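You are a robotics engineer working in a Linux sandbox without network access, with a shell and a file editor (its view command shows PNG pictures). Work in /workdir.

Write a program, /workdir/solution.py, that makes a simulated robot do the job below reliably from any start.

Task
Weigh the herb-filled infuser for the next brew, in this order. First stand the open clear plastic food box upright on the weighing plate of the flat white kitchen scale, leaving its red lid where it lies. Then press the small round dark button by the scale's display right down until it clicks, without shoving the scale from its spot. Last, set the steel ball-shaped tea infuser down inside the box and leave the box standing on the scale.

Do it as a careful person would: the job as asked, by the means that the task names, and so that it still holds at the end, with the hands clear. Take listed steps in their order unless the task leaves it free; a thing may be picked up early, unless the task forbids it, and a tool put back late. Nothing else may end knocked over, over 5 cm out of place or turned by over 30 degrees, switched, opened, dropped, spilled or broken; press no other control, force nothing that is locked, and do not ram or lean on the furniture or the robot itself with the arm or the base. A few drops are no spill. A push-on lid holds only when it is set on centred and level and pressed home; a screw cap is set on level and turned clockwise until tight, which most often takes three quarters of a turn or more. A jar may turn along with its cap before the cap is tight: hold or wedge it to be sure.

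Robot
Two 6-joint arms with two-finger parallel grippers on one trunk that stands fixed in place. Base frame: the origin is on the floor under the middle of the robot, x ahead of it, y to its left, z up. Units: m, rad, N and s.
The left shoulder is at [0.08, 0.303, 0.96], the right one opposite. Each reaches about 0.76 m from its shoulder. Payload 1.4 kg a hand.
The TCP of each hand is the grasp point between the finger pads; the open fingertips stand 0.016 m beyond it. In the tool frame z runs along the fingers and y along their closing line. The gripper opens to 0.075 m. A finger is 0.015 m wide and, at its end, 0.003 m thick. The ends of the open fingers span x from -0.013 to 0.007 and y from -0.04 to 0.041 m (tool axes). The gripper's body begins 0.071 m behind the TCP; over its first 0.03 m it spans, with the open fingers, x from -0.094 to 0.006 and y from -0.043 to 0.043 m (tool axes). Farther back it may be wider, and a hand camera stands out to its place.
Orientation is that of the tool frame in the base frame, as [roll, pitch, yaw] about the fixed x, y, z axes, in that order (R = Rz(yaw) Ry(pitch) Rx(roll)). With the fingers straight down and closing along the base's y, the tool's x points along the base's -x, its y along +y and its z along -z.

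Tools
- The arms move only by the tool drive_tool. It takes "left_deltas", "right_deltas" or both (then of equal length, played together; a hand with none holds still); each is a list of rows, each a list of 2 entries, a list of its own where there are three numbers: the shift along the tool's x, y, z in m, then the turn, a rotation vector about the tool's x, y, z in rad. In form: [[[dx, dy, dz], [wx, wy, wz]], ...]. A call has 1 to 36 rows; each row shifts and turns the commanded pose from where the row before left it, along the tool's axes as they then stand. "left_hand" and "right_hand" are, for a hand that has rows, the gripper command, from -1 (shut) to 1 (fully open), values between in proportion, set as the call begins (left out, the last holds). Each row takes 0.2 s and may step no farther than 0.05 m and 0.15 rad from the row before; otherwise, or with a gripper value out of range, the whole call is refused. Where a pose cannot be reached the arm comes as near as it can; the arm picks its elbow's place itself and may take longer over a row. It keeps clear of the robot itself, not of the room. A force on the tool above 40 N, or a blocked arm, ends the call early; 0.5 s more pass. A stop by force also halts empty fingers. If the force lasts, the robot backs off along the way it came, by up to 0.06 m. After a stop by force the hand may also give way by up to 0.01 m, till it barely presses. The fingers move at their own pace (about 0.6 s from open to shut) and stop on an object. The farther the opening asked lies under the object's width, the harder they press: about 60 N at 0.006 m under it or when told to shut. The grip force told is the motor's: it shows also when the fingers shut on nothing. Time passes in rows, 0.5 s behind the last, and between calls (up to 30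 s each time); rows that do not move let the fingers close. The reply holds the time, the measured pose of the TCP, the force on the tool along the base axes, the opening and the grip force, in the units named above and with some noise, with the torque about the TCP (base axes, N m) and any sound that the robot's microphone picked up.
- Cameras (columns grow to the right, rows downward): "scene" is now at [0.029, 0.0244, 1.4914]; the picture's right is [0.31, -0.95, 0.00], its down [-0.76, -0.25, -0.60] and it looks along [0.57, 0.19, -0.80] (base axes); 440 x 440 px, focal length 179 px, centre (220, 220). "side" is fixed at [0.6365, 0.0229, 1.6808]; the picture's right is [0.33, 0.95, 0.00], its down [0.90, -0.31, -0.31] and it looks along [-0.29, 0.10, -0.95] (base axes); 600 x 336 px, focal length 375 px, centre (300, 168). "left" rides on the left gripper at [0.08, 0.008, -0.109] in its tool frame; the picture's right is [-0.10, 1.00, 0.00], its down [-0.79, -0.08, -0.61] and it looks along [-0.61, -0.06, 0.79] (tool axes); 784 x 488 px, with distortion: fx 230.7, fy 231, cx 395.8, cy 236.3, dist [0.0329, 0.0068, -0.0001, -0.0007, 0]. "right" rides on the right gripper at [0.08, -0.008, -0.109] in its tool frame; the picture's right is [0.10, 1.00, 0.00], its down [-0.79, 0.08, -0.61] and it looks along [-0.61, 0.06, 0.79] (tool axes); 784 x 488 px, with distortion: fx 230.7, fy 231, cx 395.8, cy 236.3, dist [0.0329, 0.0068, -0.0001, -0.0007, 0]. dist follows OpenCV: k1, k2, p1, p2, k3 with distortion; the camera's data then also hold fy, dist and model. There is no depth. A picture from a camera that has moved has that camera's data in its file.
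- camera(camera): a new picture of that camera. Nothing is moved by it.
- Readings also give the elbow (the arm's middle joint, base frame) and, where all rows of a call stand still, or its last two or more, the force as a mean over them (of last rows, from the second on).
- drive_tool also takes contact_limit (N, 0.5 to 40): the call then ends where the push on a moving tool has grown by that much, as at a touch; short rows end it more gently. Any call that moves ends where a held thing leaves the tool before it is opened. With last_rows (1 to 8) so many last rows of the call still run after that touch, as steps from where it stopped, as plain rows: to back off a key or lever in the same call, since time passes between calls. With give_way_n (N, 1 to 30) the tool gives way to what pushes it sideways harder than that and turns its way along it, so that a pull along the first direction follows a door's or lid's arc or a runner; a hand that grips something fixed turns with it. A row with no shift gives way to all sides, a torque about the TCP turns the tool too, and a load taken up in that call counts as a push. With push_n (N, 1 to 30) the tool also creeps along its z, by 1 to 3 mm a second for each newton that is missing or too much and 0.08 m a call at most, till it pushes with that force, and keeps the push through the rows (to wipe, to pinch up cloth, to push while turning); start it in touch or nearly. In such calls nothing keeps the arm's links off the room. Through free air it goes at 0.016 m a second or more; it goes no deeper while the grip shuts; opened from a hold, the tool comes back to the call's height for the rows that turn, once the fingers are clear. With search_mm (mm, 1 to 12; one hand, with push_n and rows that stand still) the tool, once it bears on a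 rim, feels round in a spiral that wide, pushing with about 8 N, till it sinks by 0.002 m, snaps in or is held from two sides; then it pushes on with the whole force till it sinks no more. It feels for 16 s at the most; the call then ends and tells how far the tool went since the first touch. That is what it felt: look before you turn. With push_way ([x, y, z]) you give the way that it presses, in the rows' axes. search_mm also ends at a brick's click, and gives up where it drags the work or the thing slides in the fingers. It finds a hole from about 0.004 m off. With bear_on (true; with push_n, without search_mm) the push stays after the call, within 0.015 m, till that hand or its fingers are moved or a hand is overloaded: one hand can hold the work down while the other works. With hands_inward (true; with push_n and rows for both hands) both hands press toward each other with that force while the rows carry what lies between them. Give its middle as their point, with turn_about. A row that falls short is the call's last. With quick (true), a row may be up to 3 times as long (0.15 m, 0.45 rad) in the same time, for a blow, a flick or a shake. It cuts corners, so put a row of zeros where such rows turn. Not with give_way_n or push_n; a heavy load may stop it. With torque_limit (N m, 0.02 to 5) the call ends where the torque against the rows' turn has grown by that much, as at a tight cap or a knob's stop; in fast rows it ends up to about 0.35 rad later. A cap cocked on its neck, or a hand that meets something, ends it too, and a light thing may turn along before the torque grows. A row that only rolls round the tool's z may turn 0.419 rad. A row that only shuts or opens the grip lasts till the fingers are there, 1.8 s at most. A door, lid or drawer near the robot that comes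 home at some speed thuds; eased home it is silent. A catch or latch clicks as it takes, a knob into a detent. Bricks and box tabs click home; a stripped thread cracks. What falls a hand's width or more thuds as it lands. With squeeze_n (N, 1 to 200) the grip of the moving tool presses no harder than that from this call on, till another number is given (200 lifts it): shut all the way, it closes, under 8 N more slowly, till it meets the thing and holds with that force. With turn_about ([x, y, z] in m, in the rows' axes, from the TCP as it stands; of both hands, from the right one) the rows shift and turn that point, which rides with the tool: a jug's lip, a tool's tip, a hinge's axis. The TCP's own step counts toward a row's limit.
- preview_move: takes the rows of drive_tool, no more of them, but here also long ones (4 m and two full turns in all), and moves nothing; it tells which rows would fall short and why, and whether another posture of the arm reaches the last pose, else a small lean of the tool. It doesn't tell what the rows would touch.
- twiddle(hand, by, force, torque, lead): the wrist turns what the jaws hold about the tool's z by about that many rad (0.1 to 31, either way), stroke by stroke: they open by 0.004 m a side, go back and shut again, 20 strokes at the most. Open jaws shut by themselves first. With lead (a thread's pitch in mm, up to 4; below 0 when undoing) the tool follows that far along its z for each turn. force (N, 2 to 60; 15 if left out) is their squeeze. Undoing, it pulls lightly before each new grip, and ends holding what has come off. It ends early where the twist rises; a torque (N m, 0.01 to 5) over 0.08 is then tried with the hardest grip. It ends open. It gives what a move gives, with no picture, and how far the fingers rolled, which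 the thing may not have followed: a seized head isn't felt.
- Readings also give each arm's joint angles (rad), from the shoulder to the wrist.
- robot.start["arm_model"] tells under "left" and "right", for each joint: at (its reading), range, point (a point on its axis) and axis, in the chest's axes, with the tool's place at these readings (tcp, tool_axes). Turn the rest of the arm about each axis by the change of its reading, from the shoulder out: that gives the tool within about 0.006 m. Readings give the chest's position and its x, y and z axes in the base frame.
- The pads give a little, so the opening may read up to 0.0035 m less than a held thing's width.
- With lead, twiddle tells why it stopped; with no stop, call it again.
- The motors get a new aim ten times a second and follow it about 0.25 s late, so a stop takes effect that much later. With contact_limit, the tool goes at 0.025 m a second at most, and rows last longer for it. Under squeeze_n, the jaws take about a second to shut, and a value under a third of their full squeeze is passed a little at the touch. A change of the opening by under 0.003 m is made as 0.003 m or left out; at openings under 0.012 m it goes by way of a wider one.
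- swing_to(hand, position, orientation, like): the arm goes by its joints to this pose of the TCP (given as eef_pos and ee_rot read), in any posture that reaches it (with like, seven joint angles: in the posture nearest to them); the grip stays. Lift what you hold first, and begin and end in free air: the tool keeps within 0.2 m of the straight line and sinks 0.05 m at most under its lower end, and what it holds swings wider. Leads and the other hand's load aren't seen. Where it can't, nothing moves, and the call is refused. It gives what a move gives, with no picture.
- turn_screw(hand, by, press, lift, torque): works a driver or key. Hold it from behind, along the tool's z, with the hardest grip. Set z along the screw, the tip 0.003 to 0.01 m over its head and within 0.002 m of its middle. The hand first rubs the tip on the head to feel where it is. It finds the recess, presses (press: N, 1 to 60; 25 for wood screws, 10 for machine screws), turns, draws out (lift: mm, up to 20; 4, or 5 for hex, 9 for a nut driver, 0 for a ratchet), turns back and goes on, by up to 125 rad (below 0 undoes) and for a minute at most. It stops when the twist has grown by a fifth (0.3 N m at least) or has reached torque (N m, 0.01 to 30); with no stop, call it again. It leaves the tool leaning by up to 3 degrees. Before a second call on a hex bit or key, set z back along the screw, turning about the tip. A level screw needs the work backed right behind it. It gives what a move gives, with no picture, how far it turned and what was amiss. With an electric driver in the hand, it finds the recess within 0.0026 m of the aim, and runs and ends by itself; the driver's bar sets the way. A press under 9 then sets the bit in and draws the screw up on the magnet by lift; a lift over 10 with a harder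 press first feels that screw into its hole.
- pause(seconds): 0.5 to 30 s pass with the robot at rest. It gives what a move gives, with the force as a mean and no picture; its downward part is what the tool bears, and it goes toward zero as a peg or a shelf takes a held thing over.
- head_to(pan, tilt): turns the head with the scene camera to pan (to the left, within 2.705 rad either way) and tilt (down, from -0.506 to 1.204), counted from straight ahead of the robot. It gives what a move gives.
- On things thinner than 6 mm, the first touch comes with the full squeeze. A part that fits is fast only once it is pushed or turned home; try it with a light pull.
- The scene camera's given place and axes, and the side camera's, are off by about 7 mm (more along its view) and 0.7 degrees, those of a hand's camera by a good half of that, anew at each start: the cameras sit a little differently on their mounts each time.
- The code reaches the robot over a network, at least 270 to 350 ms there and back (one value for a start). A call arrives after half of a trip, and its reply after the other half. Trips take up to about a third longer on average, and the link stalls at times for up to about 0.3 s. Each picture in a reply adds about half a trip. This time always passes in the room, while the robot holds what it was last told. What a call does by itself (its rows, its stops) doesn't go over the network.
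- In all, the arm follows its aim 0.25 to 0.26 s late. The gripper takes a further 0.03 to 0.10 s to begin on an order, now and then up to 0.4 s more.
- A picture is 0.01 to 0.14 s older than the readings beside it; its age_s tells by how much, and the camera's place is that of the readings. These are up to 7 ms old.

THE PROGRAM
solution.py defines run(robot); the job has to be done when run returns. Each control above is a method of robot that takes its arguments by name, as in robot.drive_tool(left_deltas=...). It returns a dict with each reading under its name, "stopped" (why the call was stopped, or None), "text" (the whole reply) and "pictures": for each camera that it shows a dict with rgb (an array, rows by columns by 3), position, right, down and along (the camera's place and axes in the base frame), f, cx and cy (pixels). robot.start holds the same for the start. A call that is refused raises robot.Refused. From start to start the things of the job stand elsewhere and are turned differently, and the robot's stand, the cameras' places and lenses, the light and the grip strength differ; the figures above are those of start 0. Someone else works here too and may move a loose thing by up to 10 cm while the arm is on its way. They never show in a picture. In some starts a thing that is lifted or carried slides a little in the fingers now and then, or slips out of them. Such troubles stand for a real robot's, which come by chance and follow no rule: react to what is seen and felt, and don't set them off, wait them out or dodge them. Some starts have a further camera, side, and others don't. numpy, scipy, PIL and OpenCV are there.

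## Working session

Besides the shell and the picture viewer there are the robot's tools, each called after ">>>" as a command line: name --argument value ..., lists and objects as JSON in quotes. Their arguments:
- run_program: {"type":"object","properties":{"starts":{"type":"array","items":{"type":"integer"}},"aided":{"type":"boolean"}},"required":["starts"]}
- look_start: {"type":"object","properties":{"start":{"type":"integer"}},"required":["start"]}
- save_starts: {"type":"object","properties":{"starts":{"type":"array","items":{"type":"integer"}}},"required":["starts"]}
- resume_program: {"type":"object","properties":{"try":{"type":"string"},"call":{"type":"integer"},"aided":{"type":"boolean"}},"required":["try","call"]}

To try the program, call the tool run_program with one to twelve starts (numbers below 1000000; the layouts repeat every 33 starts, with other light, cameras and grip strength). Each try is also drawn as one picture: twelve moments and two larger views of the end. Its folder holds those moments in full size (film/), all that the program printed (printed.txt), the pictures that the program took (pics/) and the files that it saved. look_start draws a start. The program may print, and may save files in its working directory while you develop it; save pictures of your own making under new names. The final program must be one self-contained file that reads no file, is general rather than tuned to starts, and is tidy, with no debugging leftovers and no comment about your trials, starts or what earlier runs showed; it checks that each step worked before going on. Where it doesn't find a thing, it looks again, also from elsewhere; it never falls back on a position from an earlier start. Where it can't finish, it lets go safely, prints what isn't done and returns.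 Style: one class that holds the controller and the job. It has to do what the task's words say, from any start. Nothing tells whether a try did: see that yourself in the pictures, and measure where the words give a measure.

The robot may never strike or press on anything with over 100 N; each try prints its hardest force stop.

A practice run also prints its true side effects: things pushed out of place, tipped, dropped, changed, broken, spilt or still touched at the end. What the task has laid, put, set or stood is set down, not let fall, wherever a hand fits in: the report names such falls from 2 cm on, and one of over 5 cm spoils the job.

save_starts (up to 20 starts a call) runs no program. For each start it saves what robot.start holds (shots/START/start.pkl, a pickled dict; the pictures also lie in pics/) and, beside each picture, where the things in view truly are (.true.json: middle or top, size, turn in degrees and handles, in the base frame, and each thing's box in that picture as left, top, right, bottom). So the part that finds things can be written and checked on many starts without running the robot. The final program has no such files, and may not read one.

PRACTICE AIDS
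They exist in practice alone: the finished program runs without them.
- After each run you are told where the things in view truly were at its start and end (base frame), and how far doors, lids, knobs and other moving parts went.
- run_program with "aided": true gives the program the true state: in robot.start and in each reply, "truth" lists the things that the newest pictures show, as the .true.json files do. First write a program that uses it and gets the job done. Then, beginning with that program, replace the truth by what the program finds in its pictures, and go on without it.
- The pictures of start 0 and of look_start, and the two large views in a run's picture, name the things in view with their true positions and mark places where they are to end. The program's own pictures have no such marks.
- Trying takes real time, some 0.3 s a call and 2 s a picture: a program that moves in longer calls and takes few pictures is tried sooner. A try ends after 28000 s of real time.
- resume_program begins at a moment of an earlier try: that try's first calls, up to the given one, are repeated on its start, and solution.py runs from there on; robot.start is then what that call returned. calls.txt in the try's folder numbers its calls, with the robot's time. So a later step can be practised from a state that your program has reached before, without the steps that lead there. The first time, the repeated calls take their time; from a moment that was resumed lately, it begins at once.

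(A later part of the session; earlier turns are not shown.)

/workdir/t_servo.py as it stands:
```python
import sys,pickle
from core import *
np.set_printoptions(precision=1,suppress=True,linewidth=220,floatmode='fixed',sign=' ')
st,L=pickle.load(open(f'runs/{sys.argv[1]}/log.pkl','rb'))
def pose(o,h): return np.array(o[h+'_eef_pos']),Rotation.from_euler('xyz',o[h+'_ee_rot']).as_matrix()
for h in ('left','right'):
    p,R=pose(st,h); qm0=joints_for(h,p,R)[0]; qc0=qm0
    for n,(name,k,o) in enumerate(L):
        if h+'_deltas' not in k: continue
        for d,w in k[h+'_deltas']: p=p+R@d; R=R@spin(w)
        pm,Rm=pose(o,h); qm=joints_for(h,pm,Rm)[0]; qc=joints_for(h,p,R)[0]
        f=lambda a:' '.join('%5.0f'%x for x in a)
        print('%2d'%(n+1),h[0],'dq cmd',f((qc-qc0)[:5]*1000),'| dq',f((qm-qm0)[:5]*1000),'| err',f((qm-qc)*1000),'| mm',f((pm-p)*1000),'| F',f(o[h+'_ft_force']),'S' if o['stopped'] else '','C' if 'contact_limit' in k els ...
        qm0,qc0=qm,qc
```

>>> run_program --starts '[1,3,6,11,15,9]' --aided true

```text
start 1: the program ran to its end; ended at 163 s after 111 calls; force stops 0; side effects: none; picture: runs/006_start1/film.png
truly, at the start (base frame, m): food box middle [0.574, 0.214, 0.732], turned 5.0 degrees; kitchen scale pan top [0.615, 0.039, 0.72], turned -72.0 degrees; kitchen scale tare button middle [0.533, -0.046, 0.721], slid to -0.0 (shut 0.0, open 0.002); steel tea infuser middle [0.418, -0.147, 0.72], turned -129.0 degrees; kitchen scale middle [0.598, 0.033, 0.711], turned -72.0 degrees
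truly, at the end (base frame, m): food box middle [0.601, -0.079, 0.746], turned -25.0 degrees; kitchen scale pan top [0.615, 0.039, 0.72], turned -72.0 degrees; kitchen scale tare button middle [0.533, -0.046, 0.721], slid to -0.0 (shut 0.0, open 0.002); steel tea infuser middle [0.62, -0.1, 0.731], turned -137.0 degrees; kitchen scale middle [0.598, 0.033, 0.711], turned -72.0 degrees
truly, parts that move: kitchen scale tare button slides from 0 (shut) to 2 (open) mm: -0 at the start, -0 to 2 on the way, -0 at the end; top counter drawer slides from 0 (shut) to 415 (open) mm: 0 at the start, 0 to 0 on the way, 0 at the end; second counter drawer slides from 0 (shut) to 415 (open) mm: 0 at the start, 0 to 0 on the way, 0 at the end; left stock cupboard door turns from 0 (shut) to 108 (open) degrees: 0 at the start, 0 to 0 on the way, 0 at the end
 F=[-6.1, -3.2, 0.5] w=0.0435 g=22 stops so far: 2
98 right t=142.3 rows=1 d=19.1  p=[0.6165, 0.0261, 0.7509] F=[6.7, 3.7, -2.0] w=0.0435 g=22 stops so far: 2
99 right t=144.1 rows=1 d=16.3  p=[0.6157, 0.0254, 0.7492] F=[9.3, 6.0, -2.5] w=0.0435 g=22 stops so far: 3 stopped in row 1 (right hand): the arm was blocked; the commanded pose is n
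100 camera right
   T box [0.619, 0.041, 0.75] -20.0 0; button [0.533, -0.046, 0.721] -0.0 ; infuser [0.641, 0.058, 0.839] -95.0 38; scale [0.598, 0.033, 0.711] -72.0 0;
   # in agree 0 shift [-4.1106 18.6918  4.5434] twist [-0.1198 -7.1722 -3.3107] pose [0.6116 0.0441 0.7537]
101 right t=146.1 rows=2 d=8.9 {'contact_limit': 20} p=[0.6287, 0.0331, 0.7628] F=[-0.1, 0.7, 0.6] w=0.0435 g=22 stops so far: 3
102 right t=147.2 rows=1 d=14.1  p=[0.6277, 0.0339, 0.7594] F=[5.6, 4.1, -2.1] w=0.0435 g=22 stops so far: 3
103 right t=148.5 rows=1 d=10.9  p=[0.6255, 0.032, 0.7519] F=[8.5, 4.4, -0.1] w=0.0435 g=21 stops so far: 3
104 right t=149.9 rows=1 d=3.5  p=[0.6216, 0.0307, 0.7482] F=[7.3, 5.0, -0.7] w=0.0435 g=22 stops so far: 3
105 camera right
   T box [0.609, 0.04, 0.75] -17.0 0; button [0.533, -0.046, 0.721] -0.0 ; infuser [0.604, 0.035, 0.762] -97.0 29; scale [0.598, 0.033, 0.711] -72.0 0;
   # set agree 38 shift [-28.1187   9.2564  17.4008] twist [ 2.1478 -6.6274 -3.4713] pose [0.5935 0.04   0.7656]
106 right t=152.0 rows=1 d=0.0 {'right_hand': 0.43999999999999995} p=[0.6252, 0.0327, 0.7502] F=[8.0, 5.1, 1.1] w=0.0543 g=0 stops so far: 3
107 camera right
   T box [0.606, 0.039, 0.751] -18.0 0; button [0.533, -0.046, 0.721] -0.0 ; infuser [0.617, 0.033, 0.743] -106.0 0; scale [0.598, 0.033, 0.711] -72.0 0;
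   # released agree 40 shift [-32.3267   8.9799  18.1905] twist [ 2.3086 -6.3179 -3.3522] pose [0.5929 0.0417 0.7684]
108 right t=154.7 rows=5 d=75.0  p=[0.6215, 0.0303, 0.8164] F=[-3.5, -1.3, 2.4] w=0.0545 g=0 stops so far: 3
109 camera right
   T box [0.602, 0.037, 0.75] -17.0 0; button [0.533, -0.046, 0.721] -0.0 ; infuser [0.613, 0.031, 0.743] -105.0 0; scale [0.598, 0.033, 0.711] -72.0 0;
   # above agree 0 shift [-32.3267   8.9799  18.1905] twist [ 2.3086 -6.3179 -3.3522] pose [0.5892 0.0393 0.8346]
110 right t=161.8 rows=27 d=780.5 {'right_hand': 1.0} p=[0.2729, -0.5268, 0.9728] F=[1.9, -1.3, -0.1] w=0.0750 g=0 stops so far: 3
111 camera scene
   T box [0.601, -0.079, 0.746] -25.0 14; button [0.533, -0.046, 0.721] -0.0 ; infuser [0.62, -0.1, 0.731] -137.0 14; scale [0.598, 0.033, 0.711] -72.0 0;
cpu 12.574957519

start 3: the program ran to its end; ended at 150 s after 101 calls; force stops 0; side effects: none; picture: runs/006_start3/film.png
truly, at the start (base frame, m): food box middle [0.641, 0.235, 0.732], turned -151.0 degrees; kitchen scale pan top [0.593, -0.105, 0.72], turned -79.0 degrees; kitchen scale tare button middle [0.502, -0.179, 0.721], slid to -0.0 (shut 0.0, open 0.002); steel tea infuser middle [0.632, -0.336, 0.72], turned -171.0 degrees; kitchen scale middle [0.575, -0.108, 0.711], turned -79.0 degrees
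truly, at the end (base frame, m): food box middle [0.594, -0.11, 0.75], turned 119.0 degrees; kitchen scale pan top [0.593, -0.105, 0.72], turned -79.0 degrees; kitchen scale tare button middle [0.502, -0.179, 0.721], slid to -0.0 (shut 0.0, open 0.002); steel tea infuser middle [0.586, -0.105, 0.742], turned -142.0 degrees; kitchen scale middle [0.575, -0.108, 0.711], turned -79.0 degrees
truly, parts that move: kitchen scale tare button slides from 0 (shut) to 2 (open) mm: -0 at the start, -0 to 2 on the way, -0 at the end; top counter drawer slides from 0 (shut) to 415 (open) mm: 0 at the start, 0 to 0 on the way, 0 at the end; second counter drawer slides from 0 (shut) to 415 (open) mm: 0 at the start, 0 to 0 on the way, 0 at the end; left stock cupboard door turns from 0 (shut) to 108 (open) degrees: 0 at the start, 0 to 0 on the way, 0 at the end; right stock cupboard door turns from 0 (shut) to 108 (open) degrees: 0 at the start, 0 to 0 on the way, 0 at the end
022, 0.8221] F=[2.1, 0.8, -0.2] w=0.0436 g=25
86 right t=127.4 rows=1 d=5.6  p=[0.5867, -0.1024, 0.8147] F=[-8.5, -3.4, -0.6] w=0.0436 g=25
87 right t=130.3 rows=5 d=48.2 {'contact_limit': 20} p=[0.5867, -0.1029, 0.7644] F=[-1.2, -0.3, 0.9] w=0.0436 g=25
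88 right t=131.3 rows=1 d=2.9  p=[0.5867, -0.1027, 0.7635] F=[-6.2, -2.5, 1.3] w=0.0436 g=25
89 right t=132.4 rows=1 d=2.0  p=[0.5871, -0.1027, 0.761] F=[1.4, 0.2, 0.6] w=0.0436 g=26
90 camera right
   T box [0.594, -0.11, 0.75] 119.0 0; button [0.502, -0.179, 0.721] -0.0 ; infuser [0.588, -0.104, 0.759] -141.0 3; scale [0.575, -0.108, 0.711] -79.0 0;
   # in agree 65 shift [20.7335 -5.968   1.7002] twist [-0.4316 -0.0149 -0.4448] pose [ 0.6078 -0.1087  0.7627]
91 right t=134.9 rows=2 d=13.7 {'contact_limit': 20} p=[0.5888, -0.1023, 0.7473] F=[-12.7, -4.6, 2.1] w=0.0436 g=25
92 right t=135.9 rows=1 d=2.3  p=[0.5878, -0.1012, 0.7472] F=[-1.2, -1.4, 0.6] w=0.0436 g=26
93 right t=137.0 rows=1 d=1.7  p=[0.5851, -0.1021, 0.7447] F=[4.6, 1.8, 0.9] w=0.0436 g=24
94 right t=138.1 rows=1 d=3.0  p=[0.5852, -0.1026, 0.7447] F=[-3.2, -1.3, -0.3] w=0.0436 g=26
95 camera right
   T box [0.594, -0.11, 0.75] 119.0 0; button [0.502, -0.179, 0.721] -0.0 ; infuser [0.586, -0.104, 0.743] -142.0 3; scale [0.575, -0.108, 0.711] -79.0 0;
   # set agree 56 shift [20.7919 -6.1086  1.2352] twist [-0.4488  0.0324 -0.3798] pose [ 0.606  -0.1087  0.7459]
96 right t=140.2 rows=1 d=0.0 {'right_hand': 0.43999999999999995} p=[0.5849, -0.1031, 0.7448] F=[-2.6, -1.8, -0.5] w=0.0536 g=0
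97 camera right
   T box [0.594, -0.11, 0.75] 119.0 0; button [0.502, -0.179, 0.721] -0.0 ; infuser [0.586, -0.105, 0.742] -142.0 0; scale [0.575, -0.108, 0.711] -79.0 0;
   # released agree 60 shift [20.6754 -6.2078  1.2436] twist [-0.432   0.0183 -0.3397] pose [ 0.6056 -0.1093  0.746 ]
98 right t=142.9 rows=5 d=75.0  p=[0.5823, -0.1042, 0.8086] F=[-6.0, -1.2, -2.1] w=0.0536 g=0
99 camera right
   T box [0.594, -0.11, 0.75] 119.0 0; button [0.502, -0.179, 0.721] -0.0 ; infuser [0.586, -0.105, 0.742] -142.0 0; scale [0.575, -0.108, 0.711] -79.0 0;
   # above agree 124 shift [20.1437 -6.2149  2.025 ] twist [-0.3     0.0449 -0.295 ] pose [ 0.6024 -0.1104  0.8106]
100 right t=149.3 rows=23 d=648.5 {'right_hand': 1.0} p=[0.2219, -0.5156, 0.9871] F=[4.1, -4.1, 3.0] w=0.0746 g=0
101 camera scene
   T box [0.594, -0.11, 0.75] 119.0 0; button [0.502, -0.179, 0.721] -0.0 ; infuser [0.586, -0.105, 0.742] -142.0 0; scale [0.575, -0.108, 0.711] -79.0 0;
cpu 11.963711261

start 6: the program ran to its end; ended at 140 s after 98 calls; force stops 0; side effects: none; picture: runs/006_start6/film.png
truly, at the start (base frame, m): food box middle [0.564, 0.318, 0.732], turned 100.0 degrees; kitchen scale pan top [0.697, 0.031, 0.72], turned -65.0 degrees; kitchen scale tare button middle [0.627, -0.064, 0.721], slid to -0.0 (shut 0.0, open 0.002); steel tea infuser middle [0.375, -0.124, 0.72], turned -89.0 degrees; kitchen scale middle [0.681, 0.023, 0.711], turned -65.0 degrees
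truly, at the end (base frame, m): food box middle [0.664, 0.0, 0.75], turned 173.0 degrees; kitchen scale pan top [0.697, 0.031, 0.72], turned -65.0 degrees; kitchen scale tare button middle [0.627, -0.064, 0.721], slid to -0.0 (shut 0.0, open 0.002); steel tea infuser middle [0.689, -0.003, 0.743], turned -51.0 degrees; kitchen scale middle [0.681, 0.023, 0.711], turned -65.0 degrees
truly, parts that move: kitchen scale tare button slides from 0 (shut) to 2 (open) mm: -0 at the start, -0 to 2 on the way, -0 at the end; top counter drawer slides from 0 (shut) to 415 (open) mm: 0 at the start, 0 to 0 on the way, 0 at the end; second counter drawer slides from 0 (shut) to 415 (open) mm: 0 at the start, 0 to 0 on the way, 0 at the end; left stock cupboard door turns from 0 (shut) to 108 (open) degrees: 0 at the start, 0 to 0 on the way, 0 at the end
3
84 right t=120.9 rows=2 d=50.9  p=[0.7021, 0.0093, 0.8174] F=[-1.6, -1.3, 2.6] w=0.0437 g=23
85 right t=122.1 rows=2 d=45.0  p=[0.6823, -0.0018, 0.7528] F=[-0.5, -1.0, 0.2] w=0.0437 g=24
86 right t=123.2 rows=1 d=23.5  p=[0.6861, -0.0013, 0.7644] F=[5.6, 3.3, -5.1] w=0.0437 g=23
87 camera right
   T box [0.673, 0.012, 0.75] 159.0 0; button [0.627, -0.064, 0.721] -0.0 ; infuser [0.702, 0.018, 0.827] -73.0 46; scale [0.681, 0.023, 0.711] -65.0 0;
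   # in agree 0 shift [-11.0457  18.7585   0.5343] twist [-0.8376 -3.9629  5.3274] pose [0.6751 0.0175 0.7649]
88 right t=125.5 rows=1 d=6.5 {'contact_limit': 20} p=[0.6959, 0.0064, 0.778] F=[2.0, 0.9, -1.8] w=0.0437 g=23 stops so far: 1 stopped in row 1 (right hand): the arm was blocked; the commanded pose is n
89 right t=126.5 rows=1 d=19.8  p=[0.6872, 0.0013, 0.7543] F=[4.1, 2.2, -2.2] w=0.0437 g=23 stops so far: 1
90 right t=127.5 rows=1 d=6.0  p=[0.6959, 0.006, 0.7772] F=[-2.6, -2.4, 2.8] w=0.0437 g=23 stops so far: 1
91 right t=128.5 rows=1 d=19.0  p=[0.6978, 0.0069, 0.7742] F=[4.1, 1.6, 2.5] w=0.0437 g=23 stops so far: 1
92 camera right
   T box [0.668, 0.013, 0.753] 161.0 3; button [0.627, -0.064, 0.721] -0.0 ; infuser [0.673, 0.003, 0.766] -72.0 42; scale [0.681, 0.023, 0.711] -65.0 0;
   # set agree 9 shift [-11.0457  18.7585   0.5343] twist [-0.8376 -3.9629  5.3274] pose [0.6868 0.0257 0.7747]
93 right t=130.3 rows=1 d=0.0 {'right_hand': 0.43999999999999995} p=[0.6938, 0.0038, 0.7709] F=[-5.8, -2.9, 4.4] w=0.0536 g=0 stops so far: 1
94 camera right
   T box [0.668, 0.015, 0.75] 162.0 0; button [0.627, -0.064, 0.721] -0.0 ; infuser [0.693, 0.007, 0.743] -61.0 0; scale [0.681, 0.023, 0.711] -65.0 0;
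   # released agree 10 shift [-11.0457  18.7585   0.5343] twist [-0.8376 -3.9629  5.3274] pose [0.6828 0.0226 0.7714]
95 right t=132.5 rows=5 d=75.0  p=[0.6829, -0.002, 0.7866] F=[3.6, 2.5, -3.2] w=0.0536 g=0 stops so far: 1
96 camera right
   T box [0.667, 0.015, 0.75] 163.0 0; button [0.627, -0.064, 0.721] -0.0 ; infuser [0.692, 0.007, 0.743] -61.0 0; scale [0.681, 0.023, 0.711] -65.0 0;
   # above agree 9 shift [-11.0457  18.7585   0.5343] twist [-0.8376 -3.9629  5.3274] pose [0.6719 0.0168 0.7871]
97 right t=139.6 rows=28 d=841.3 {'right_hand': 1.0} p=[0.2495, -0.5379, 0.9864] F=[0.4, -0.3, -1.3] w=0.0745 g=0 stops so far: 1
98 camera scene
   T box [0.664, 0.0, 0.75] 173.0 0; button [0.627, -0.064, 0.721] -0.0 ; infuser [0.689, -0.003, 0.743] -51.0 0; scale [0.681, 0.023, 0.711] -65.0 0;
cpu 10.932788101

start 11: the program ran to its end; ended at 147 s after 102 calls; force stops 0; side effects: none; picture: runs/006_start11/film.png
truly, at the start (base frame, m): food box middle [0.479, 0.155, 0.732], turned -123.0 degrees; kitchen scale pan top [0.667, -0.082, 0.72], turned -89.0 degrees; kitchen scale tare button middle [0.564, -0.139, 0.721], slid to -0.0 (shut 0.0, open 0.002); steel tea infuser middle [0.535, -0.361, 0.72], turned -65.0 degrees; kitchen scale middle [0.649, -0.082, 0.711], turned -89.0 degrees; blue bottle cap middle [0.506, 0.874, 0.862], turned -70.0 degrees; barrel plug middle [0.594, 0.718, 0.707], turned -65.0 degrees; water bottle middle [0.506, 0.874, 0.783], turned -70.0 degrees
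truly, at the end (base frame, m): food box middle [0.657, -0.082, 0.75], turned 119.0 degrees; kitchen scale pan top [0.667, -0.082, 0.72], turned -89.0 degrees; kitchen scale tare button middle [0.564, -0.139, 0.721], slid to -0.0 (shut 0.0, open 0.002); steel tea infuser middle [0.667, -0.075, 0.743], turned -28.0 degrees; kitchen scale middle [0.649, -0.082, 0.711], turned -89.0 degrees
truly, parts that move: kitchen scale tare button slides from 0 (shut) to 2 (open) mm: -0 at the start, -0 to 2 on the way, -0 at the end; top counter drawer slides from 0 (shut) to 415 (open) mm: 0 at the start, 0 to 0 on the way, 0 at the end; left stock cupboard door turns from 0 (shut) to 108 (open) degrees: 0 at the start, 0 to 0 on the way, 0 at the end; right stock cupboard door turns from 0 (shut) to 108 (open) degrees: 0 at the start, 0 to 0 on the way, 0 at the end
.8311] F=[9.5, 3.5, 0.1] w=0.0440 g=22
87 right t=126.5 rows=5 d=47.7 {'contact_limit': 20} p=[0.6578, -0.0691, 0.7913] F=[-0.2, 0.3, 1.3] w=0.0440 g=21
88 right t=127.5 rows=1 d=13.1  p=[0.6542, -0.0695, 0.7761] F=[-11.1, -4.3, 2.6] w=0.0440 g=22
89 right t=128.6 rows=1 d=2.9  p=[0.6548, -0.0702, 0.7764] F=[-7.2, -3.8, 0.5] w=0.0440 g=22
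90 right t=129.7 rows=1 d=2.3  p=[0.6576, -0.0696, 0.778] F=[0.2, -1.1, 0.7] w=0.0440 g=21
91 camera right
   T box [0.657, -0.082, 0.75] 119.0 0; button [0.564, -0.139, 0.721] -0.0 ; infuser [0.666, -0.075, 0.764] -30.0 27; scale [0.649, -0.082, 0.711] -89.0 0;
   # in agree 17 shift [ -1.0533  -9.1259 -12.2911] twist [-0.9363  3.7611 -6.3829] pose [ 0.6565 -0.0787  0.7657]
92 right t=131.9 rows=2 d=14.7 {'contact_limit': 20} p=[0.6562, -0.0699, 0.7665] F=[-1.2, -0.1, 1.1] w=0.0440 g=22
93 right t=132.9 rows=1 d=3.1  p=[0.6548, -0.0703, 0.7605] F=[-6.8, -1.9, 1.0] w=0.0440 g=21
94 right t=134.0 rows=1 d=3.2  p=[0.6575, -0.0698, 0.7637] F=[2.3, 1.4, -0.2] w=0.0440 g=21
95 right t=135.1 rows=1 d=1.6  p=[0.6554, -0.07, 0.7615] F=[-0.5, -0.5, -0.7] w=0.0440 g=22
96 camera right
   T box [0.656, -0.082, 0.75] 119.0 0; button [0.564, -0.139, 0.721] -0.0 ; infuser [0.664, -0.076, 0.748] -30.0 26; scale [0.649, -0.082, 0.711] -89.0 0;
   # set agree 10 shift [ -1.0533  -9.1259 -12.2911] twist [-0.9363  3.7611 -6.3829] pose [ 0.6543 -0.0791  0.7492]
97 right t=137.0 rows=1 d=0.0 {'right_hand': 0.43999999999999995} p=[0.6556, -0.0696, 0.7617] F=[2.6, 0.2, 0.2] w=0.0538 g=0
98 camera right
   T box [0.657, -0.082, 0.75] 119.0 0; button [0.564, -0.139, 0.721] -0.0 ; infuser [0.667, -0.075, 0.743] -28.0 0; scale [0.649, -0.082, 0.711] -89.0 0;
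   # released agree 10 shift [ -1.0533  -9.1259 -12.2911] twist [-0.9363  3.7611 -6.3829] pose [ 0.6545 -0.0787  0.7494]
99 right t=139.6 rows=5 d=75.0  p=[0.6532, -0.0698, 0.8205] F=[5.0, 0.8, -3.1] w=0.0538 g=0
100 camera right
   T box [0.657, -0.082, 0.75] 119.0 0; button [0.564, -0.139, 0.721] -0.0 ; infuser [0.667, -0.075, 0.743] -28.0 0; scale [0.649, -0.082, 0.711] -89.0 0;
   # above agree 37 shift [ -1.3019 -10.672  -13.3648] twist [-0.772   3.6442 -6.3155] pose [ 0.6519 -0.0805  0.8071]
101 right t=146.1 rows=24 d=712.5 {'right_hand': 1.0} p=[0.2423, -0.5087, 1.0065] F=[3.9, -2.4, 1.9] w=0.0750 g=0
102 camera scene
   T box [0.657, -0.082, 0.75] 119.0 0; button [0.564, -0.139, 0.721] -0.0 ; infuser [0.667, -0.075, 0.743] -28.0 0; scale [0.649, -0.082, 0.711] -89.0 0;
cpu 11.46090517

start 15: the program ran to its end; ended at 148 s after 105 calls; force stops 0; side effects: none; picture: runs/006_start15/film.png
truly, at the start (base frame, m): food box middle [0.441, 0.231, 0.732], turned -5.0 degrees; kitchen scale pan top [0.695, -0.056, 0.72], turned -105.0 degrees; kitchen scale tare button middle [0.581, -0.082, 0.721], slid to -0.0 (shut 0.0, open 0.002); steel tea infuser middle [0.46, -0.231, 0.72], turned -160.0 degrees; kitchen scale middle [0.678, -0.051, 0.711], turned -105.0 degrees
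truly, at the end (base frame, m): food box middle [0.69, -0.052, 0.75], turned -13.0 degrees; kitchen scale pan top [0.695, -0.056, 0.72], turned -105.0 degrees; kitchen scale tare button middle [0.581, -0.082, 0.721], slid to -0.0 (shut 0.0, open 0.002); steel tea infuser middle [0.728, -0.051, 0.742], turned -110.0 degrees; kitchen scale middle [0.678, -0.051, 0.711], turned -105.0 degrees
truly, parts that move: kitchen scale tare button slides from 0 (shut) to 2 (open) mm: -0 at the start, -0 to 2 on the way, -0 at the end; top counter drawer slides from 0 (shut) to 415 (open) mm: 0 at the start, 0 to 0 on the way, 0 at the end; second counter drawer slides from 0 (shut) to 415 (open) mm: 0 at the start, 0 to 0 on the way, 0 at the end; left stock cupboard door turns from 0 (shut) to 108 (open) degrees: 0 at the start, 0 to 0 on the way, 0 at the end; right stock cupboard door turns from 0 (shut) to 108 (open) degrees: 0 at the start, 0 to 0 on the way, 0 at the end
.9, -1.7] w=0.0437 g=22
90 right t=126.0 rows=1 d=6.3  p=[0.7084, -0.047, 0.847] F=[7.8, 3.8, -2.1] w=0.0437 g=21
91 right t=129.1 rows=6 d=55.7 {'contact_limit': 20} p=[0.7083, -0.0458, 0.8027] F=[-8.5, -3.4, 1.4] w=0.0437 g=21
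92 right t=130.1 rows=1 d=16.5  p=[0.7064, -0.0441, 0.7835] F=[-13.9, -6.3, 2.6] w=0.0437 g=22
93 right t=131.1 rows=1 d=3.5  p=[0.7072, -0.0456, 0.7832] F=[1.8, 0.2, 0.7] w=0.0437 g=21
94 right t=132.1 rows=1 d=3.2  p=[0.7052, -0.0463, 0.7796] F=[5.5, 1.9, -2.5] w=0.0437 g=22
95 camera right
   T box [0.69, -0.057, 0.75] -11.0 0; button [0.581, -0.082, 0.721] -0.0 ; infuser [0.711, -0.054, 0.76] -105.0 40; scale [0.678, -0.051, 0.711] -105.0 0;
   # in agree 12 shift [ 10.0698 -14.8854 -15.2945] twist [-1.6773  4.8778 -3.091 ] pose [ 0.7153 -0.0612  0.7643]
96 right t=134.0 rows=1 d=8.4 {'contact_limit': 20} p=[0.7071, -0.0466, 0.7812] F=[0.4, -0.3, -0.4] w=0.0437 g=22
97 right t=135.0 rows=1 d=9.9  p=[0.7067, -0.0458, 0.7748] F=[-10.9, -4.4, 3.4] w=0.0437 g=22
98 right t=136.0 rows=1 d=3.5  p=[0.7074, -0.0459, 0.7712] F=[-9.6, -3.3, 2.6] w=0.0437 g=21
99 camera right
   T box [0.691, -0.055, 0.75] -12.0 0; button [0.581, -0.082, 0.721] -0.0 ; infuser [0.714, -0.053, 0.752] -105.0 41; scale [0.678, -0.051, 0.711] -105.0 0;
   # set agree 12 shift [ 10.0698 -14.8854 -15.2945] twist [-1.6773  4.8778 -3.091 ] pose [ 0.7175 -0.0608  0.7559]
100 right t=137.9 rows=1 d=0.0 {'right_hand': 0.43999999999999995} p=[0.7077, -0.0458, 0.7715] F=[-4.1, -1.9, 2.3] w=0.0534 g=0
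101 camera right
   T box [0.69, -0.052, 0.75] -13.0 0; button [0.581, -0.082, 0.721] -0.0 ; infuser [0.728, -0.051, 0.742] -109.0 0; scale [0.678, -0.051, 0.711] -105.0 0;
   # released agree 11 shift [ 10.0698 -14.8854 -15.2945] twist [-1.6773  4.8778 -3.091 ] pose [ 0.7178 -0.0607  0.7562]
102 right t=140.4 rows=5 d=75.0  p=[0.7063, -0.0474, 0.8269] F=[7.8, 3.8, -3.1] w=0.0534 g=0
103 camera right
   T box [0.69, -0.052, 0.75] -13.0 0; button [0.581, -0.082, 0.721] -0.0 ; infuser [0.728, -0.051, 0.742] -110.0 0; scale [0.678, -0.051, 0.711] -105.0 0;
   # above agree 9 shift [ 10.0698 -14.8854 -15.2945] twist [-1.6773  4.8778 -3.091 ] pose [ 0.7164 -0.0623  0.8116]
104 right t=147.6 rows=28 d=796.7 {'right_hand': 1.0} p=[0.2349, -0.5081, 1.0056] F=[3.8, -4.3, 2.8] w=0.0745 g=0
105 camera scene
   T box [0.69, -0.052, 0.75] -13.0 0; button [0.581, -0.082, 0.721] -0.0 ; infuser [0.728, -0.051, 0.742] -110.0 0; scale [0.678, -0.051, 0.711] -105.0 0;
cpu 12.093406164000001

start 9: the program ran to its end; ended at 149 s after 104 calls; force stops 0; side effects: none; picture: runs/006_start9/film.png
truly, at the start (base frame, m): food box middle [0.603, 0.249, 0.732], turned 80.0 degrees; kitchen scale pan top [0.601, 0.023, 0.72], turned -66.0 degrees; kitchen scale tare button middle [0.529, -0.069, 0.721], slid to -0.0 (shut 0.0, open 0.002); steel tea infuser middle [0.605, -0.217, 0.72], turned 58.0 degrees; kitchen scale middle [0.585, 0.016, 0.711], turned -66.0 degrees; blue bottle cap middle [0.505, 0.924, 0.862], turned -70.0 degrees; barrel plug middle [0.593, 0.768, 0.707], turned -65.0 degrees
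truly, at the end (base frame, m): food box middle [0.589, 0.022, 0.75], turned 120.0 degrees; kitchen scale pan top [0.601, 0.023, 0.72], turned -66.0 degrees; kitchen scale tare button middle [0.529, -0.069, 0.721], slid to -0.0 (shut 0.0, open 0.002); steel tea infuser middle [0.659, -0.16, 0.721], turned 58.0 degrees; kitchen scale middle [0.585, 0.016, 0.711], turned -66.0 degrees
truly, parts that move: kitchen scale tare button slides from 0 (shut) to 2 (open) mm: -0 at the start, -0 to 2 on the way, -0 at the end; top counter drawer slides from 0 (shut) to 415 (open) mm: 0 at the start, 0 to 0 on the way, 0 at the end; second counter drawer slides from 0 (shut) to 415 (open) mm: 0 at the start, 0 to 0 on the way, 0 at the end; left stock cupboard door turns from 0 (shut) to 108 (open) degrees: 0 at the start, 0 to 0 on the way, 0 at the end
]
88 right t=124.8 rows=1 d=18.4  p=[0.5956, 0.0319, 0.8278] F=[-14.0, -8.4, 1.5] w=0.0000 g=26
89 right t=126.0 rows=1 d=3.0  p=[0.5957, 0.0336, 0.827] F=[8.6, 4.9, 0.9] w=0.0000 g=26
90 right t=127.0 rows=1 d=2.7  p=[0.5918, 0.0316, 0.8188] F=[-6.7, -3.6, 0.2] w=0.0000 g=26
91 right t=129.5 rows=5 d=43.0 {'contact_limit': 20} p=[0.5942, 0.0345, 0.783] F=[2.4, 1.0, 1.7] w=0.0000 g=25
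92 right t=130.5 rows=1 d=12.3  p=[0.5944, 0.0346, 0.7724] F=[3.9, 2.2, 1.9] w=0.0000 g=25
93 right t=131.7 rows=1 d=2.7  p=[0.5906, 0.0299, 0.7643] F=[-12.1, -7.6, 2.4] w=0.0000 g=26
94 right t=132.7 rows=1 d=7.6  p=[0.5932, 0.0331, 0.7704] F=[4.3, 2.6, -1.3] w=0.0000 g=24
95 camera right
   T box [0.589, 0.022, 0.75] 120.0 0; button [0.529, -0.069, 0.721] -0.0 ; infuser [0.659, -0.16, 0.721] 58.0 0; scale [0.585, 0.016, 0.711] -66.0 0;
   # in agree 40 shift [-5.5059  7.3346 -7.4391] twist [-0.0704  2.2805 -0.31  ] pose [0.5877 0.0404 0.763 ]
96 right t=134.8 rows=2 d=14.0 {'contact_limit': 20} p=[0.5942, 0.0345, 0.7625] F=[-8.3, -5.5, 2.5] w=0.0000 g=25
97 right t=135.8 rows=1 d=6.1  p=[0.5936, 0.0345, 0.7554] F=[-7.5, -4.8, 1.1] w=0.0000 g=26
98 camera right
   T box [0.589, 0.022, 0.75] 120.0 0; button [0.529, -0.069, 0.721] -0.0 ; infuser [0.659, -0.16, 0.721] 58.0 0; scale [0.585, 0.016, 0.711] -66.0 0;
   # set agree 35 shift [-5.4834  7.1537 -7.3975] twist [ 0.0367  2.1476 -0.3209] pose [0.5881 0.0417 0.748 ]
99 right t=138.8 rows=1 d=0.0 {'right_hand': 0.43999999999999995} p=[0.5945, 0.0336, 0.756] F=[0.9, 1.3, 0.5] w=0.0537 g=0
100 camera right
   T box [0.589, 0.022, 0.75] 120.0 0; button [0.529, -0.069, 0.721] -0.0 ; infuser [0.659, -0.16, 0.721] 58.0 0; scale [0.585, 0.016, 0.711] -66.0 0;
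   # released agree 35 shift [-6.2994  7.9191 -7.8564] twist [-0.0079  2.1838 -0.4046] pose [0.5882 0.0415 0.7481]
101 right t=141.3 rows=5 d=75.0  p=[0.5898, 0.0311, 0.808] F=[-4.6, -4.1, -1.5] w=0.0537 g=0
102 camera right
   T box [0.589, 0.022, 0.75] 120.0 0; button [0.529, -0.069, 0.721] -0.0 ; infuser [0.659, -0.16, 0.721] 58.0 0; scale [0.585, 0.016, 0.711] -66.0 0;
   # above agree 94 shift [-5.6541  7.8256 -7.9829] twist [-0.0113  2.3443 -0.3382] pose [0.5841 0.0389 0.8   ]
103 right t=148.3 rows=27 d=788.3 {'right_hand': 1.0} p=[0.2473, -0.5254, 1.0003] F=[3.8, -4.0, 2.7] w=0.0748 g=0
104 camera scene
   T box [0.589, 0.022, 0.75] 120.0 0; button [0.529, -0.069, 0.721] -0.0 ; infuser [0.659, -0.16, 0.721] 58.0 0; scale [0.585, 0.016, 0.711] -66.0 0;
cpu 12.147054237
```

```bash
cd /workdir; python3 t_servo.py 006_start3 | sed -n '1,200p' | cut -c1-150 | grep -v '^ *[0-9]* l' | head -60
```

```text
 2 r dq cmd -1359   -35    29    10     7 | dq -1355   -30    27    14    11 | err     5     4    -2     4     4     7 | mm     1     1    -0 | F    -
42 r dq cmd  1089   717  -531  -364     1 | dq  1085   703  -521  -363   -12 | err     0   -10     8     4    -9    -8 | mm    -2     1     2 | F   -1
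44 r dq cmd    14    41   247  -284    13 | dq    14    33   244  -290    18 | err    -0   -18     5    -2    -4    -3 | mm     2     1     7 | F     
45 r dq cmd     1     6     7     5    -4 | dq     1    12     6     6    -1 | err    -1   -11     3    -1    -1    -0 | mm     1     0     4 | F    -
46 r dq cmd     0    -6     1    -1    -4 | dq     0    -1     0    -2    -1 | err    -1    -6     2    -2     1    -0 | mm     1    -0     2 | F     
48 r dq cmd     5    27    12   -41    -2 | dq     4    23    -1   -29     1 | err    -2    -9   -10    10     5    -1 | mm     3    -1     6 | F    -
49 r dq cmd     1     4    12   -12    -4 | dq     2     5    13   -14    -2 | err    -1    -8    -9     8     6    -2 | mm     3    -1     5 | F     
51 r dq cmd    -1     9     4   -14    -2 | dq     0     4     8   -19    -5 | err    -1   -13    -4     3     3    -2 | mm     4     0     7 | F    -
52 r dq cmd    -1     5    -5     5     3 | dq    -1     3    -1     1    -0 | err    -1   -15    -0    -2    -0    -3 | mm     4     1     7 | F    -
53 r dq cmd     0     4     1    -5     0 | dq    -0     4     6    -7     0 | err    -1   -15     4    -4    -0    -1 | mm     3     0     6 | F     
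54 r dq cmd     0     4     1    -5     0 | dq     1     2    -3     2    -0 | err    -0   -17     1     3    -0    -2 | mm     3     1     7 | F    -
55 r dq cmd     0     4     1    -5     0 | dq    -2     2    -0    -2     0 | err    -2   -19    -0     6    -0    -2 | mm     3    -0     8 | F    -
57 r dq cmd     0     8     1   -10     0 | dq     1     2     1    -3     0 | err    -1   -25    -1    13    -0    -1 | mm     3     0    11 | F    -
59 r dq cmd     0     9     1    -9     0 | dq    -1     0     1    -1    -0 | err    -1   -34    -1    21    -0    -2 | mm     3     0    15 | F    -
61 r dq cmd     0     9     1    -9     0 | dq     0     2    -1    -1     0 | err    -1   -41    -2    30    -0    -1 | mm     3     0    19 | F    -
63 r dq cmd    -0  -172  -101   273    -0 | dq     0  -121   -86   235     1 | err    -1    10    13    -8     1    -3 | mm    -3    -2    -8 | F     
64 r dq cmd  -334   194  -371  -156    -1 | dq  -328   168  -368  -148     1 | err     5   -16    16    -0     4     3 | mm    -2     3     4 | F   -1
66 r dq cmd    -5   114    40  -139     9 | dq    -9   111    31  -138     2 | err     1   -19     6     1    -4     5 | mm     2     1     8 | F    -
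67 r dq cmd     4     0    15    -4     7 | dq     3    13     1     5     5 | err    -0    -6    -8    10    -7     3 | mm     1     1     5 | F     
68 r dq cmd     1   -13    14    -9     2 | dq     0    -1    13   -11     4 | err    -1     6    -8     9    -5     2 | mm    -1     0    -1 | F     
70 r dq cmd     4   -25    43   -30     3 | dq     1   -12    47   -33     2 | err    -3    19    -4     6    -6     2 | mm    -4    -1   -10 | F     
71 r dq cmd     2   -14    -3     3     1 | dq     2   -21     4    -1    -1 | err    -3    13     2     2    -8    -1 | mm    -4    -0    -8 | F    1
72 r dq cmd    -0     7    -7     4     2 | dq     2     1     4    -4     5 | err    -1     6    13    -6    -5    -1 | mm    -4     0    -7 | F     
73 r dq cmd    -3    81     6   -83    -3 | dq    -1    64   -12   -64    -0 | err     1   -10    -6    13    -2    -3 | mm     1     1     6 | F    -
74 r dq cmd    -1    17    17   -19    -3 | dq    -1    15    20   -28    -0 | err     1   -12    -2     4     0    -2 | mm     3     0     7 | F   -1
75 r dq cmd     0     1    -2     9    -2 | dq     1    -1     2    -1     1 | err     2   -14     1    -6     3     1 | mm     5     0     8 | F     
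76 r dq cmd    -1     2    -3    10    -3 | dq    -3     5    -0     9    -5 | err    -0   -11     4    -7     1     2 | mm     3    -0     6 | F     
78 r dq cmd     0     0     0     0     0 | dq     2     6   -11    11     2 | err     2    -5    -7     5     3     2 | mm     2     1     5 | F    -
80 r dq cmd    -0  -147   -97   244    -0 | dq    -1  -124   -76   231    -1 | err     1    18    14    -9     3     1 | mm    -5     1   -14 | F    -
82 r dq cmd   411   -27   -50   105   -41 | dq   412   -26   -68   113   -35 | err     3    19    -4    -0     8     8 | mm    -2     0    -9 | F     
84 r dq cmd    -1    21    -2   -17   -20 | dq    -2     4    -1   -16   -21 | err     2     2    -2     0     7     3 | mm     0     0    -0 | F     
85 r dq cmd     1    17    -1    -1     1 | dq     1     5     1     2    -0 | err     2   -10    -1     3     6    -2 | mm     1     1     5 | F     
86 r dq cmd    -1    12    -2    -3     1 | dq    -0    20   -12     5    -0 | err     3    -1   -11    11     4    -1 | mm     0     1     3 | F    -
87 r dq cmd     0    51    96  -153     2 | dq    -0    51   104  -159     1 | err     2    -2    -2     5     4    -2 | mm    -0     0     1 | F    -
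88 r dq cmd     0     5     1    -9     0 | dq     0     2     0    -2     0 | err     3    -5    -4    12     4    -2 | mm    -1     0     3 | F    -
89 r dq cmd    -0     4     1    -7    -0 | dq    -0     9    -8     1     0 | err     3    -0   -13    20     4    -2 | mm    -1     0     3 | F     
91 r dq cmd     2    17    24   -45     4 | dq    -1    18    24   -54    -1 | err    -0     1   -13    11    -0    -1 | mm     1     0     3 | F   -1
92 r dq cmd     3    -2     3     8     5 | dq     3     1    -1     4     3 | err     0     4   -17     7    -3     1 | mm     2     2     3 | F    -
93 r dq cmd    -0    -3     4     4     2 | dq     0    -3    15    -5     1 | err     1     3    -6    -2    -4     3 | mm     1     2    -0 | F     
94 r dq cmd    -1     0   -11     9     1 | dq    -1     2    -4     4     1 | err     1     5     1    -7    -5     6 | mm    -0     2    -3 | F    -
96 r dq cmd     0     0     0     0     0 | dq    -0    -0     0     2     1 | err     1     5     1    -5    -4     4 | mm    -1     1    -3 | F    -
98 r dq cmd     1   -93  -120   213     0 | dq    -0   -68  -129   221     0 | err    -0    30    -9     4    -4     2 | mm    -3    -0   -14 | F    -
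100 r dq cmd -1239  -971   846   517    12 | dq -1234  -998   865   492    17 | err     5     3    10   -21     2    13 | mm     3    -1    -4 | F    
```

```bash
cd /workdir; for s in 1 6; do echo == $s; grep -A22 -B3 '# entry' runs/006_start$s/printed.txt | cut -c1-200 | sed 's/button.*infuser/infuser/; s/; scale.*//' | grep -v '^  *\[' | tail -n +3; done
```

```text
== 1
   # lifted agree 183 shift [-4.1106 18.6918  4.5434] twist [-0.1198 -7.1722 -3.3107] pose [ 0.4059 -0.1391  0.809 ]
   # entry namespace(position=array([0.6188, 0.0491, 0.7547]), axes=array([[-0.2963, -0.7621,  0.5756],
91 right t=133.4 rows=16 d=286.9  p=[0.611, 0.0225, 0.8077] F=[2.4, 1.1, -2.4] w=0.0435 g=22 stops so far: 2 stopped in row 16 (right hand): the arm was blocked; the commanded pose is 
92 camera right
   T box [0.617, 0.038, 0.75] -21.0 0; infuser [0.634, 0.053, 0.876] -95.0 36
   # over agree 4 shift [-4.1106 18.6918  4.5434] twist [-0.1198 -7.1722 -3.3107] pose [0.6069 0.0412 0.8122]
93 right t=135.3 rows=1 d=19.0  p=[0.6287, 0.0339, 0.8436] F=[-2.7, -1.4, 2.3] w=0.0435 g=22 stops so far: 2
94 right t=136.3 rows=1 d=24.3  p=[0.6296, 0.0345, 0.85] F=[-2.8, -1.7, 2.0] w=0.0435 g=22 stops so far: 2
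95 right t=137.7 rows=2 d=30.8  p=[0.6123, 0.0241, 0.8019] F=[-1.4, -1.7, 0.8] w=0.0435 g=22 stops so far: 2
96 right t=139.9 rows=4 d=34.0 {'contact_limit': 20} p=[0.6331, 0.0368, 0.7854] F=[-2.8, -1.8, 1.9] w=0.0435 g=22 stops so far: 2
97 right t=141.2 rows=1 d=23.5  p=[0.6164, 0.0258, 0.7479] F=[-6.1, -3.2, 0.5] w=0.0435 g=22 stops so far: 2
98 right t=142.3 rows=1 d=19.1  p=[0.6165, 0.0261, 0.7509] F=[6.7, 3.7, -2.0] w=0.0435 g=22 stops so far: 2
99 right t=144.1 rows=1 d=16.3  p=[0.6157, 0.0254, 0.7492] F=[9.3, 6.0, -2.5] w=0.0435 g=22 stops so far: 3 stopped in row 1 (right hand): the arm was blocked; the commanded pose is n
100 camera right
   T box [0.619, 0.041, 0.75] -20.0 0; infuser [0.641, 0.058, 0.839] -95.0 38
   # in agree 0 shift [-4.1106 18.6918  4.5434] twist [-0.1198 -7.1722 -3.3107] pose [0.6116 0.0441 0.7537]
101 right t=146.1 rows=2 d=8.9 {'contact_limit': 20} p=[0.6287, 0.0331, 0.7628] F=[-0.1, 0.7, 0.6] w=0.0435 g=22 stops so far: 3
102 right t=147.2 rows=1 d=14.1  p=[0.6277, 0.0339, 0.7594] F=[5.6, 4.1, -2.1] w=0.0435 g=22 stops so far: 3
103 right t=148.5 rows=1 d=10.9  p=[0.6255, 0.032, 0.7519] F=[8.5, 4.4, -0.1] w=0.0435 g=21 stops so far: 3
104 right t=149.9 rows=1 d=3.5  p=[0.6216, 0.0307, 0.7482] F=[7.3, 5.0, -0.7] w=0.0435 g=22 stops so far: 3
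105 camera right
   T box [0.609, 0.04, 0.75] -17.0 0; infuser [0.604, 0.035, 0.762] -97.0 29
== 6
   # lifted agree 144 shift [-11.0457  18.7585   0.5343] twist [-0.8376 -3.9629  5.3274] pose [ 0.3644 -0.1139  0.8101]
   # entry namespace(position=array([0.6784, 0.0206, 0.7604]), axes=array([[-0.2461, -0.6301,  0.7365],
78 right t=113.6 rows=17 d=341.7  p=[0.6923, 0.0034, 0.8643] F=[-3.0, -1.9, 3.4] w=0.0437 g=23
79 camera right
   T box [0.676, 0.018, 0.75] 160.0 0; infuser [0.697, 0.016, 0.874] -73.0 44
   # over agree 5 shift [-11.0457  18.7585   0.5343] twist [-0.8376 -3.9629  5.3274] pose [0.6813 0.0222 0.8648]
80 right t=115.3 rows=2 d=34.6  p=[0.6889, 0.0015, 0.8481] F=[0.0, 0.4, -0.1] w=0.0437 g=23
81 right t=116.3 rows=1 d=18.3  p=[0.6833, -0.0031, 0.8085] F=[4.1, 2.3, -4.0] w=0.0437 g=23
82 right t=117.4 rows=1 d=22.8  p=[0.685, -0.0014, 0.82] F=[-0.9, 0.4, -1.6] w=0.0437 g=23
83 right t=119.9 rows=5 d=40.5 {'contact_limit': 20} p=[0.7048, 0.011, 0.8225] F=[-2.8, -1.7, 3.0] w=0.0437 g=23
84 right t=120.9 rows=2 d=50.9  p=[0.7021, 0.0093, 0.8174] F=[-1.6, -1.3, 2.6] w=0.0437 g=23
85 right t=122.1 rows=2 d=45.0  p=[0.6823, -0.0018, 0.7528] F=[-0.5, -1.0, 0.2] w=0.0437 g=24
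86 right t=123.2 rows=1 d=23.5  p=[0.6861, -0.0013, 0.7644] F=[5.6, 3.3, -5.1] w=0.0437 g=23
87 camera right
   T box [0.673, 0.012, 0.75] 159.0 0; infuser [0.702, 0.018, 0.827] -73.0 46
   # in agree 0 shift [-11.0457  18.7585   0.5343] twist [-0.8376 -3.9629  5.3274] pose [0.6751 0.0175 0.7649]
88 right t=125.5 rows=1 d=6.5 {'contact_limit': 20} p=[0.6959, 0.0064, 0.778] F=[2.0, 0.9, -1.8] w=0.0437 g=23 stops so far: 1 stopped in row 1 (right hand): the arm was blocked; the commanded pose is
89 right t=126.5 rows=1 d=19.8  p=[0.6872, 0.0013, 0.7543] F=[4.1, 2.2, -2.2] w=0.0437 g=23 stops so far: 1
90 right t=127.5 rows=1 d=6.0  p=[0.6959, 0.006, 0.7772] F=[-2.6, -2.4, 2.8] w=0.0437 g=23 stops so far: 1
91 right t=128.5 rows=1 d=19.0  p=[0.6978, 0.0069, 0.7742] F=[4.1, 1.6, 2.5] w=0.0437 g=23 stops so far: 1
92 camera right
   T box [0.668, 0.013, 0.753] 161.0 3; infuser [0.673, 0.003, 0.766] -72.0 42
```

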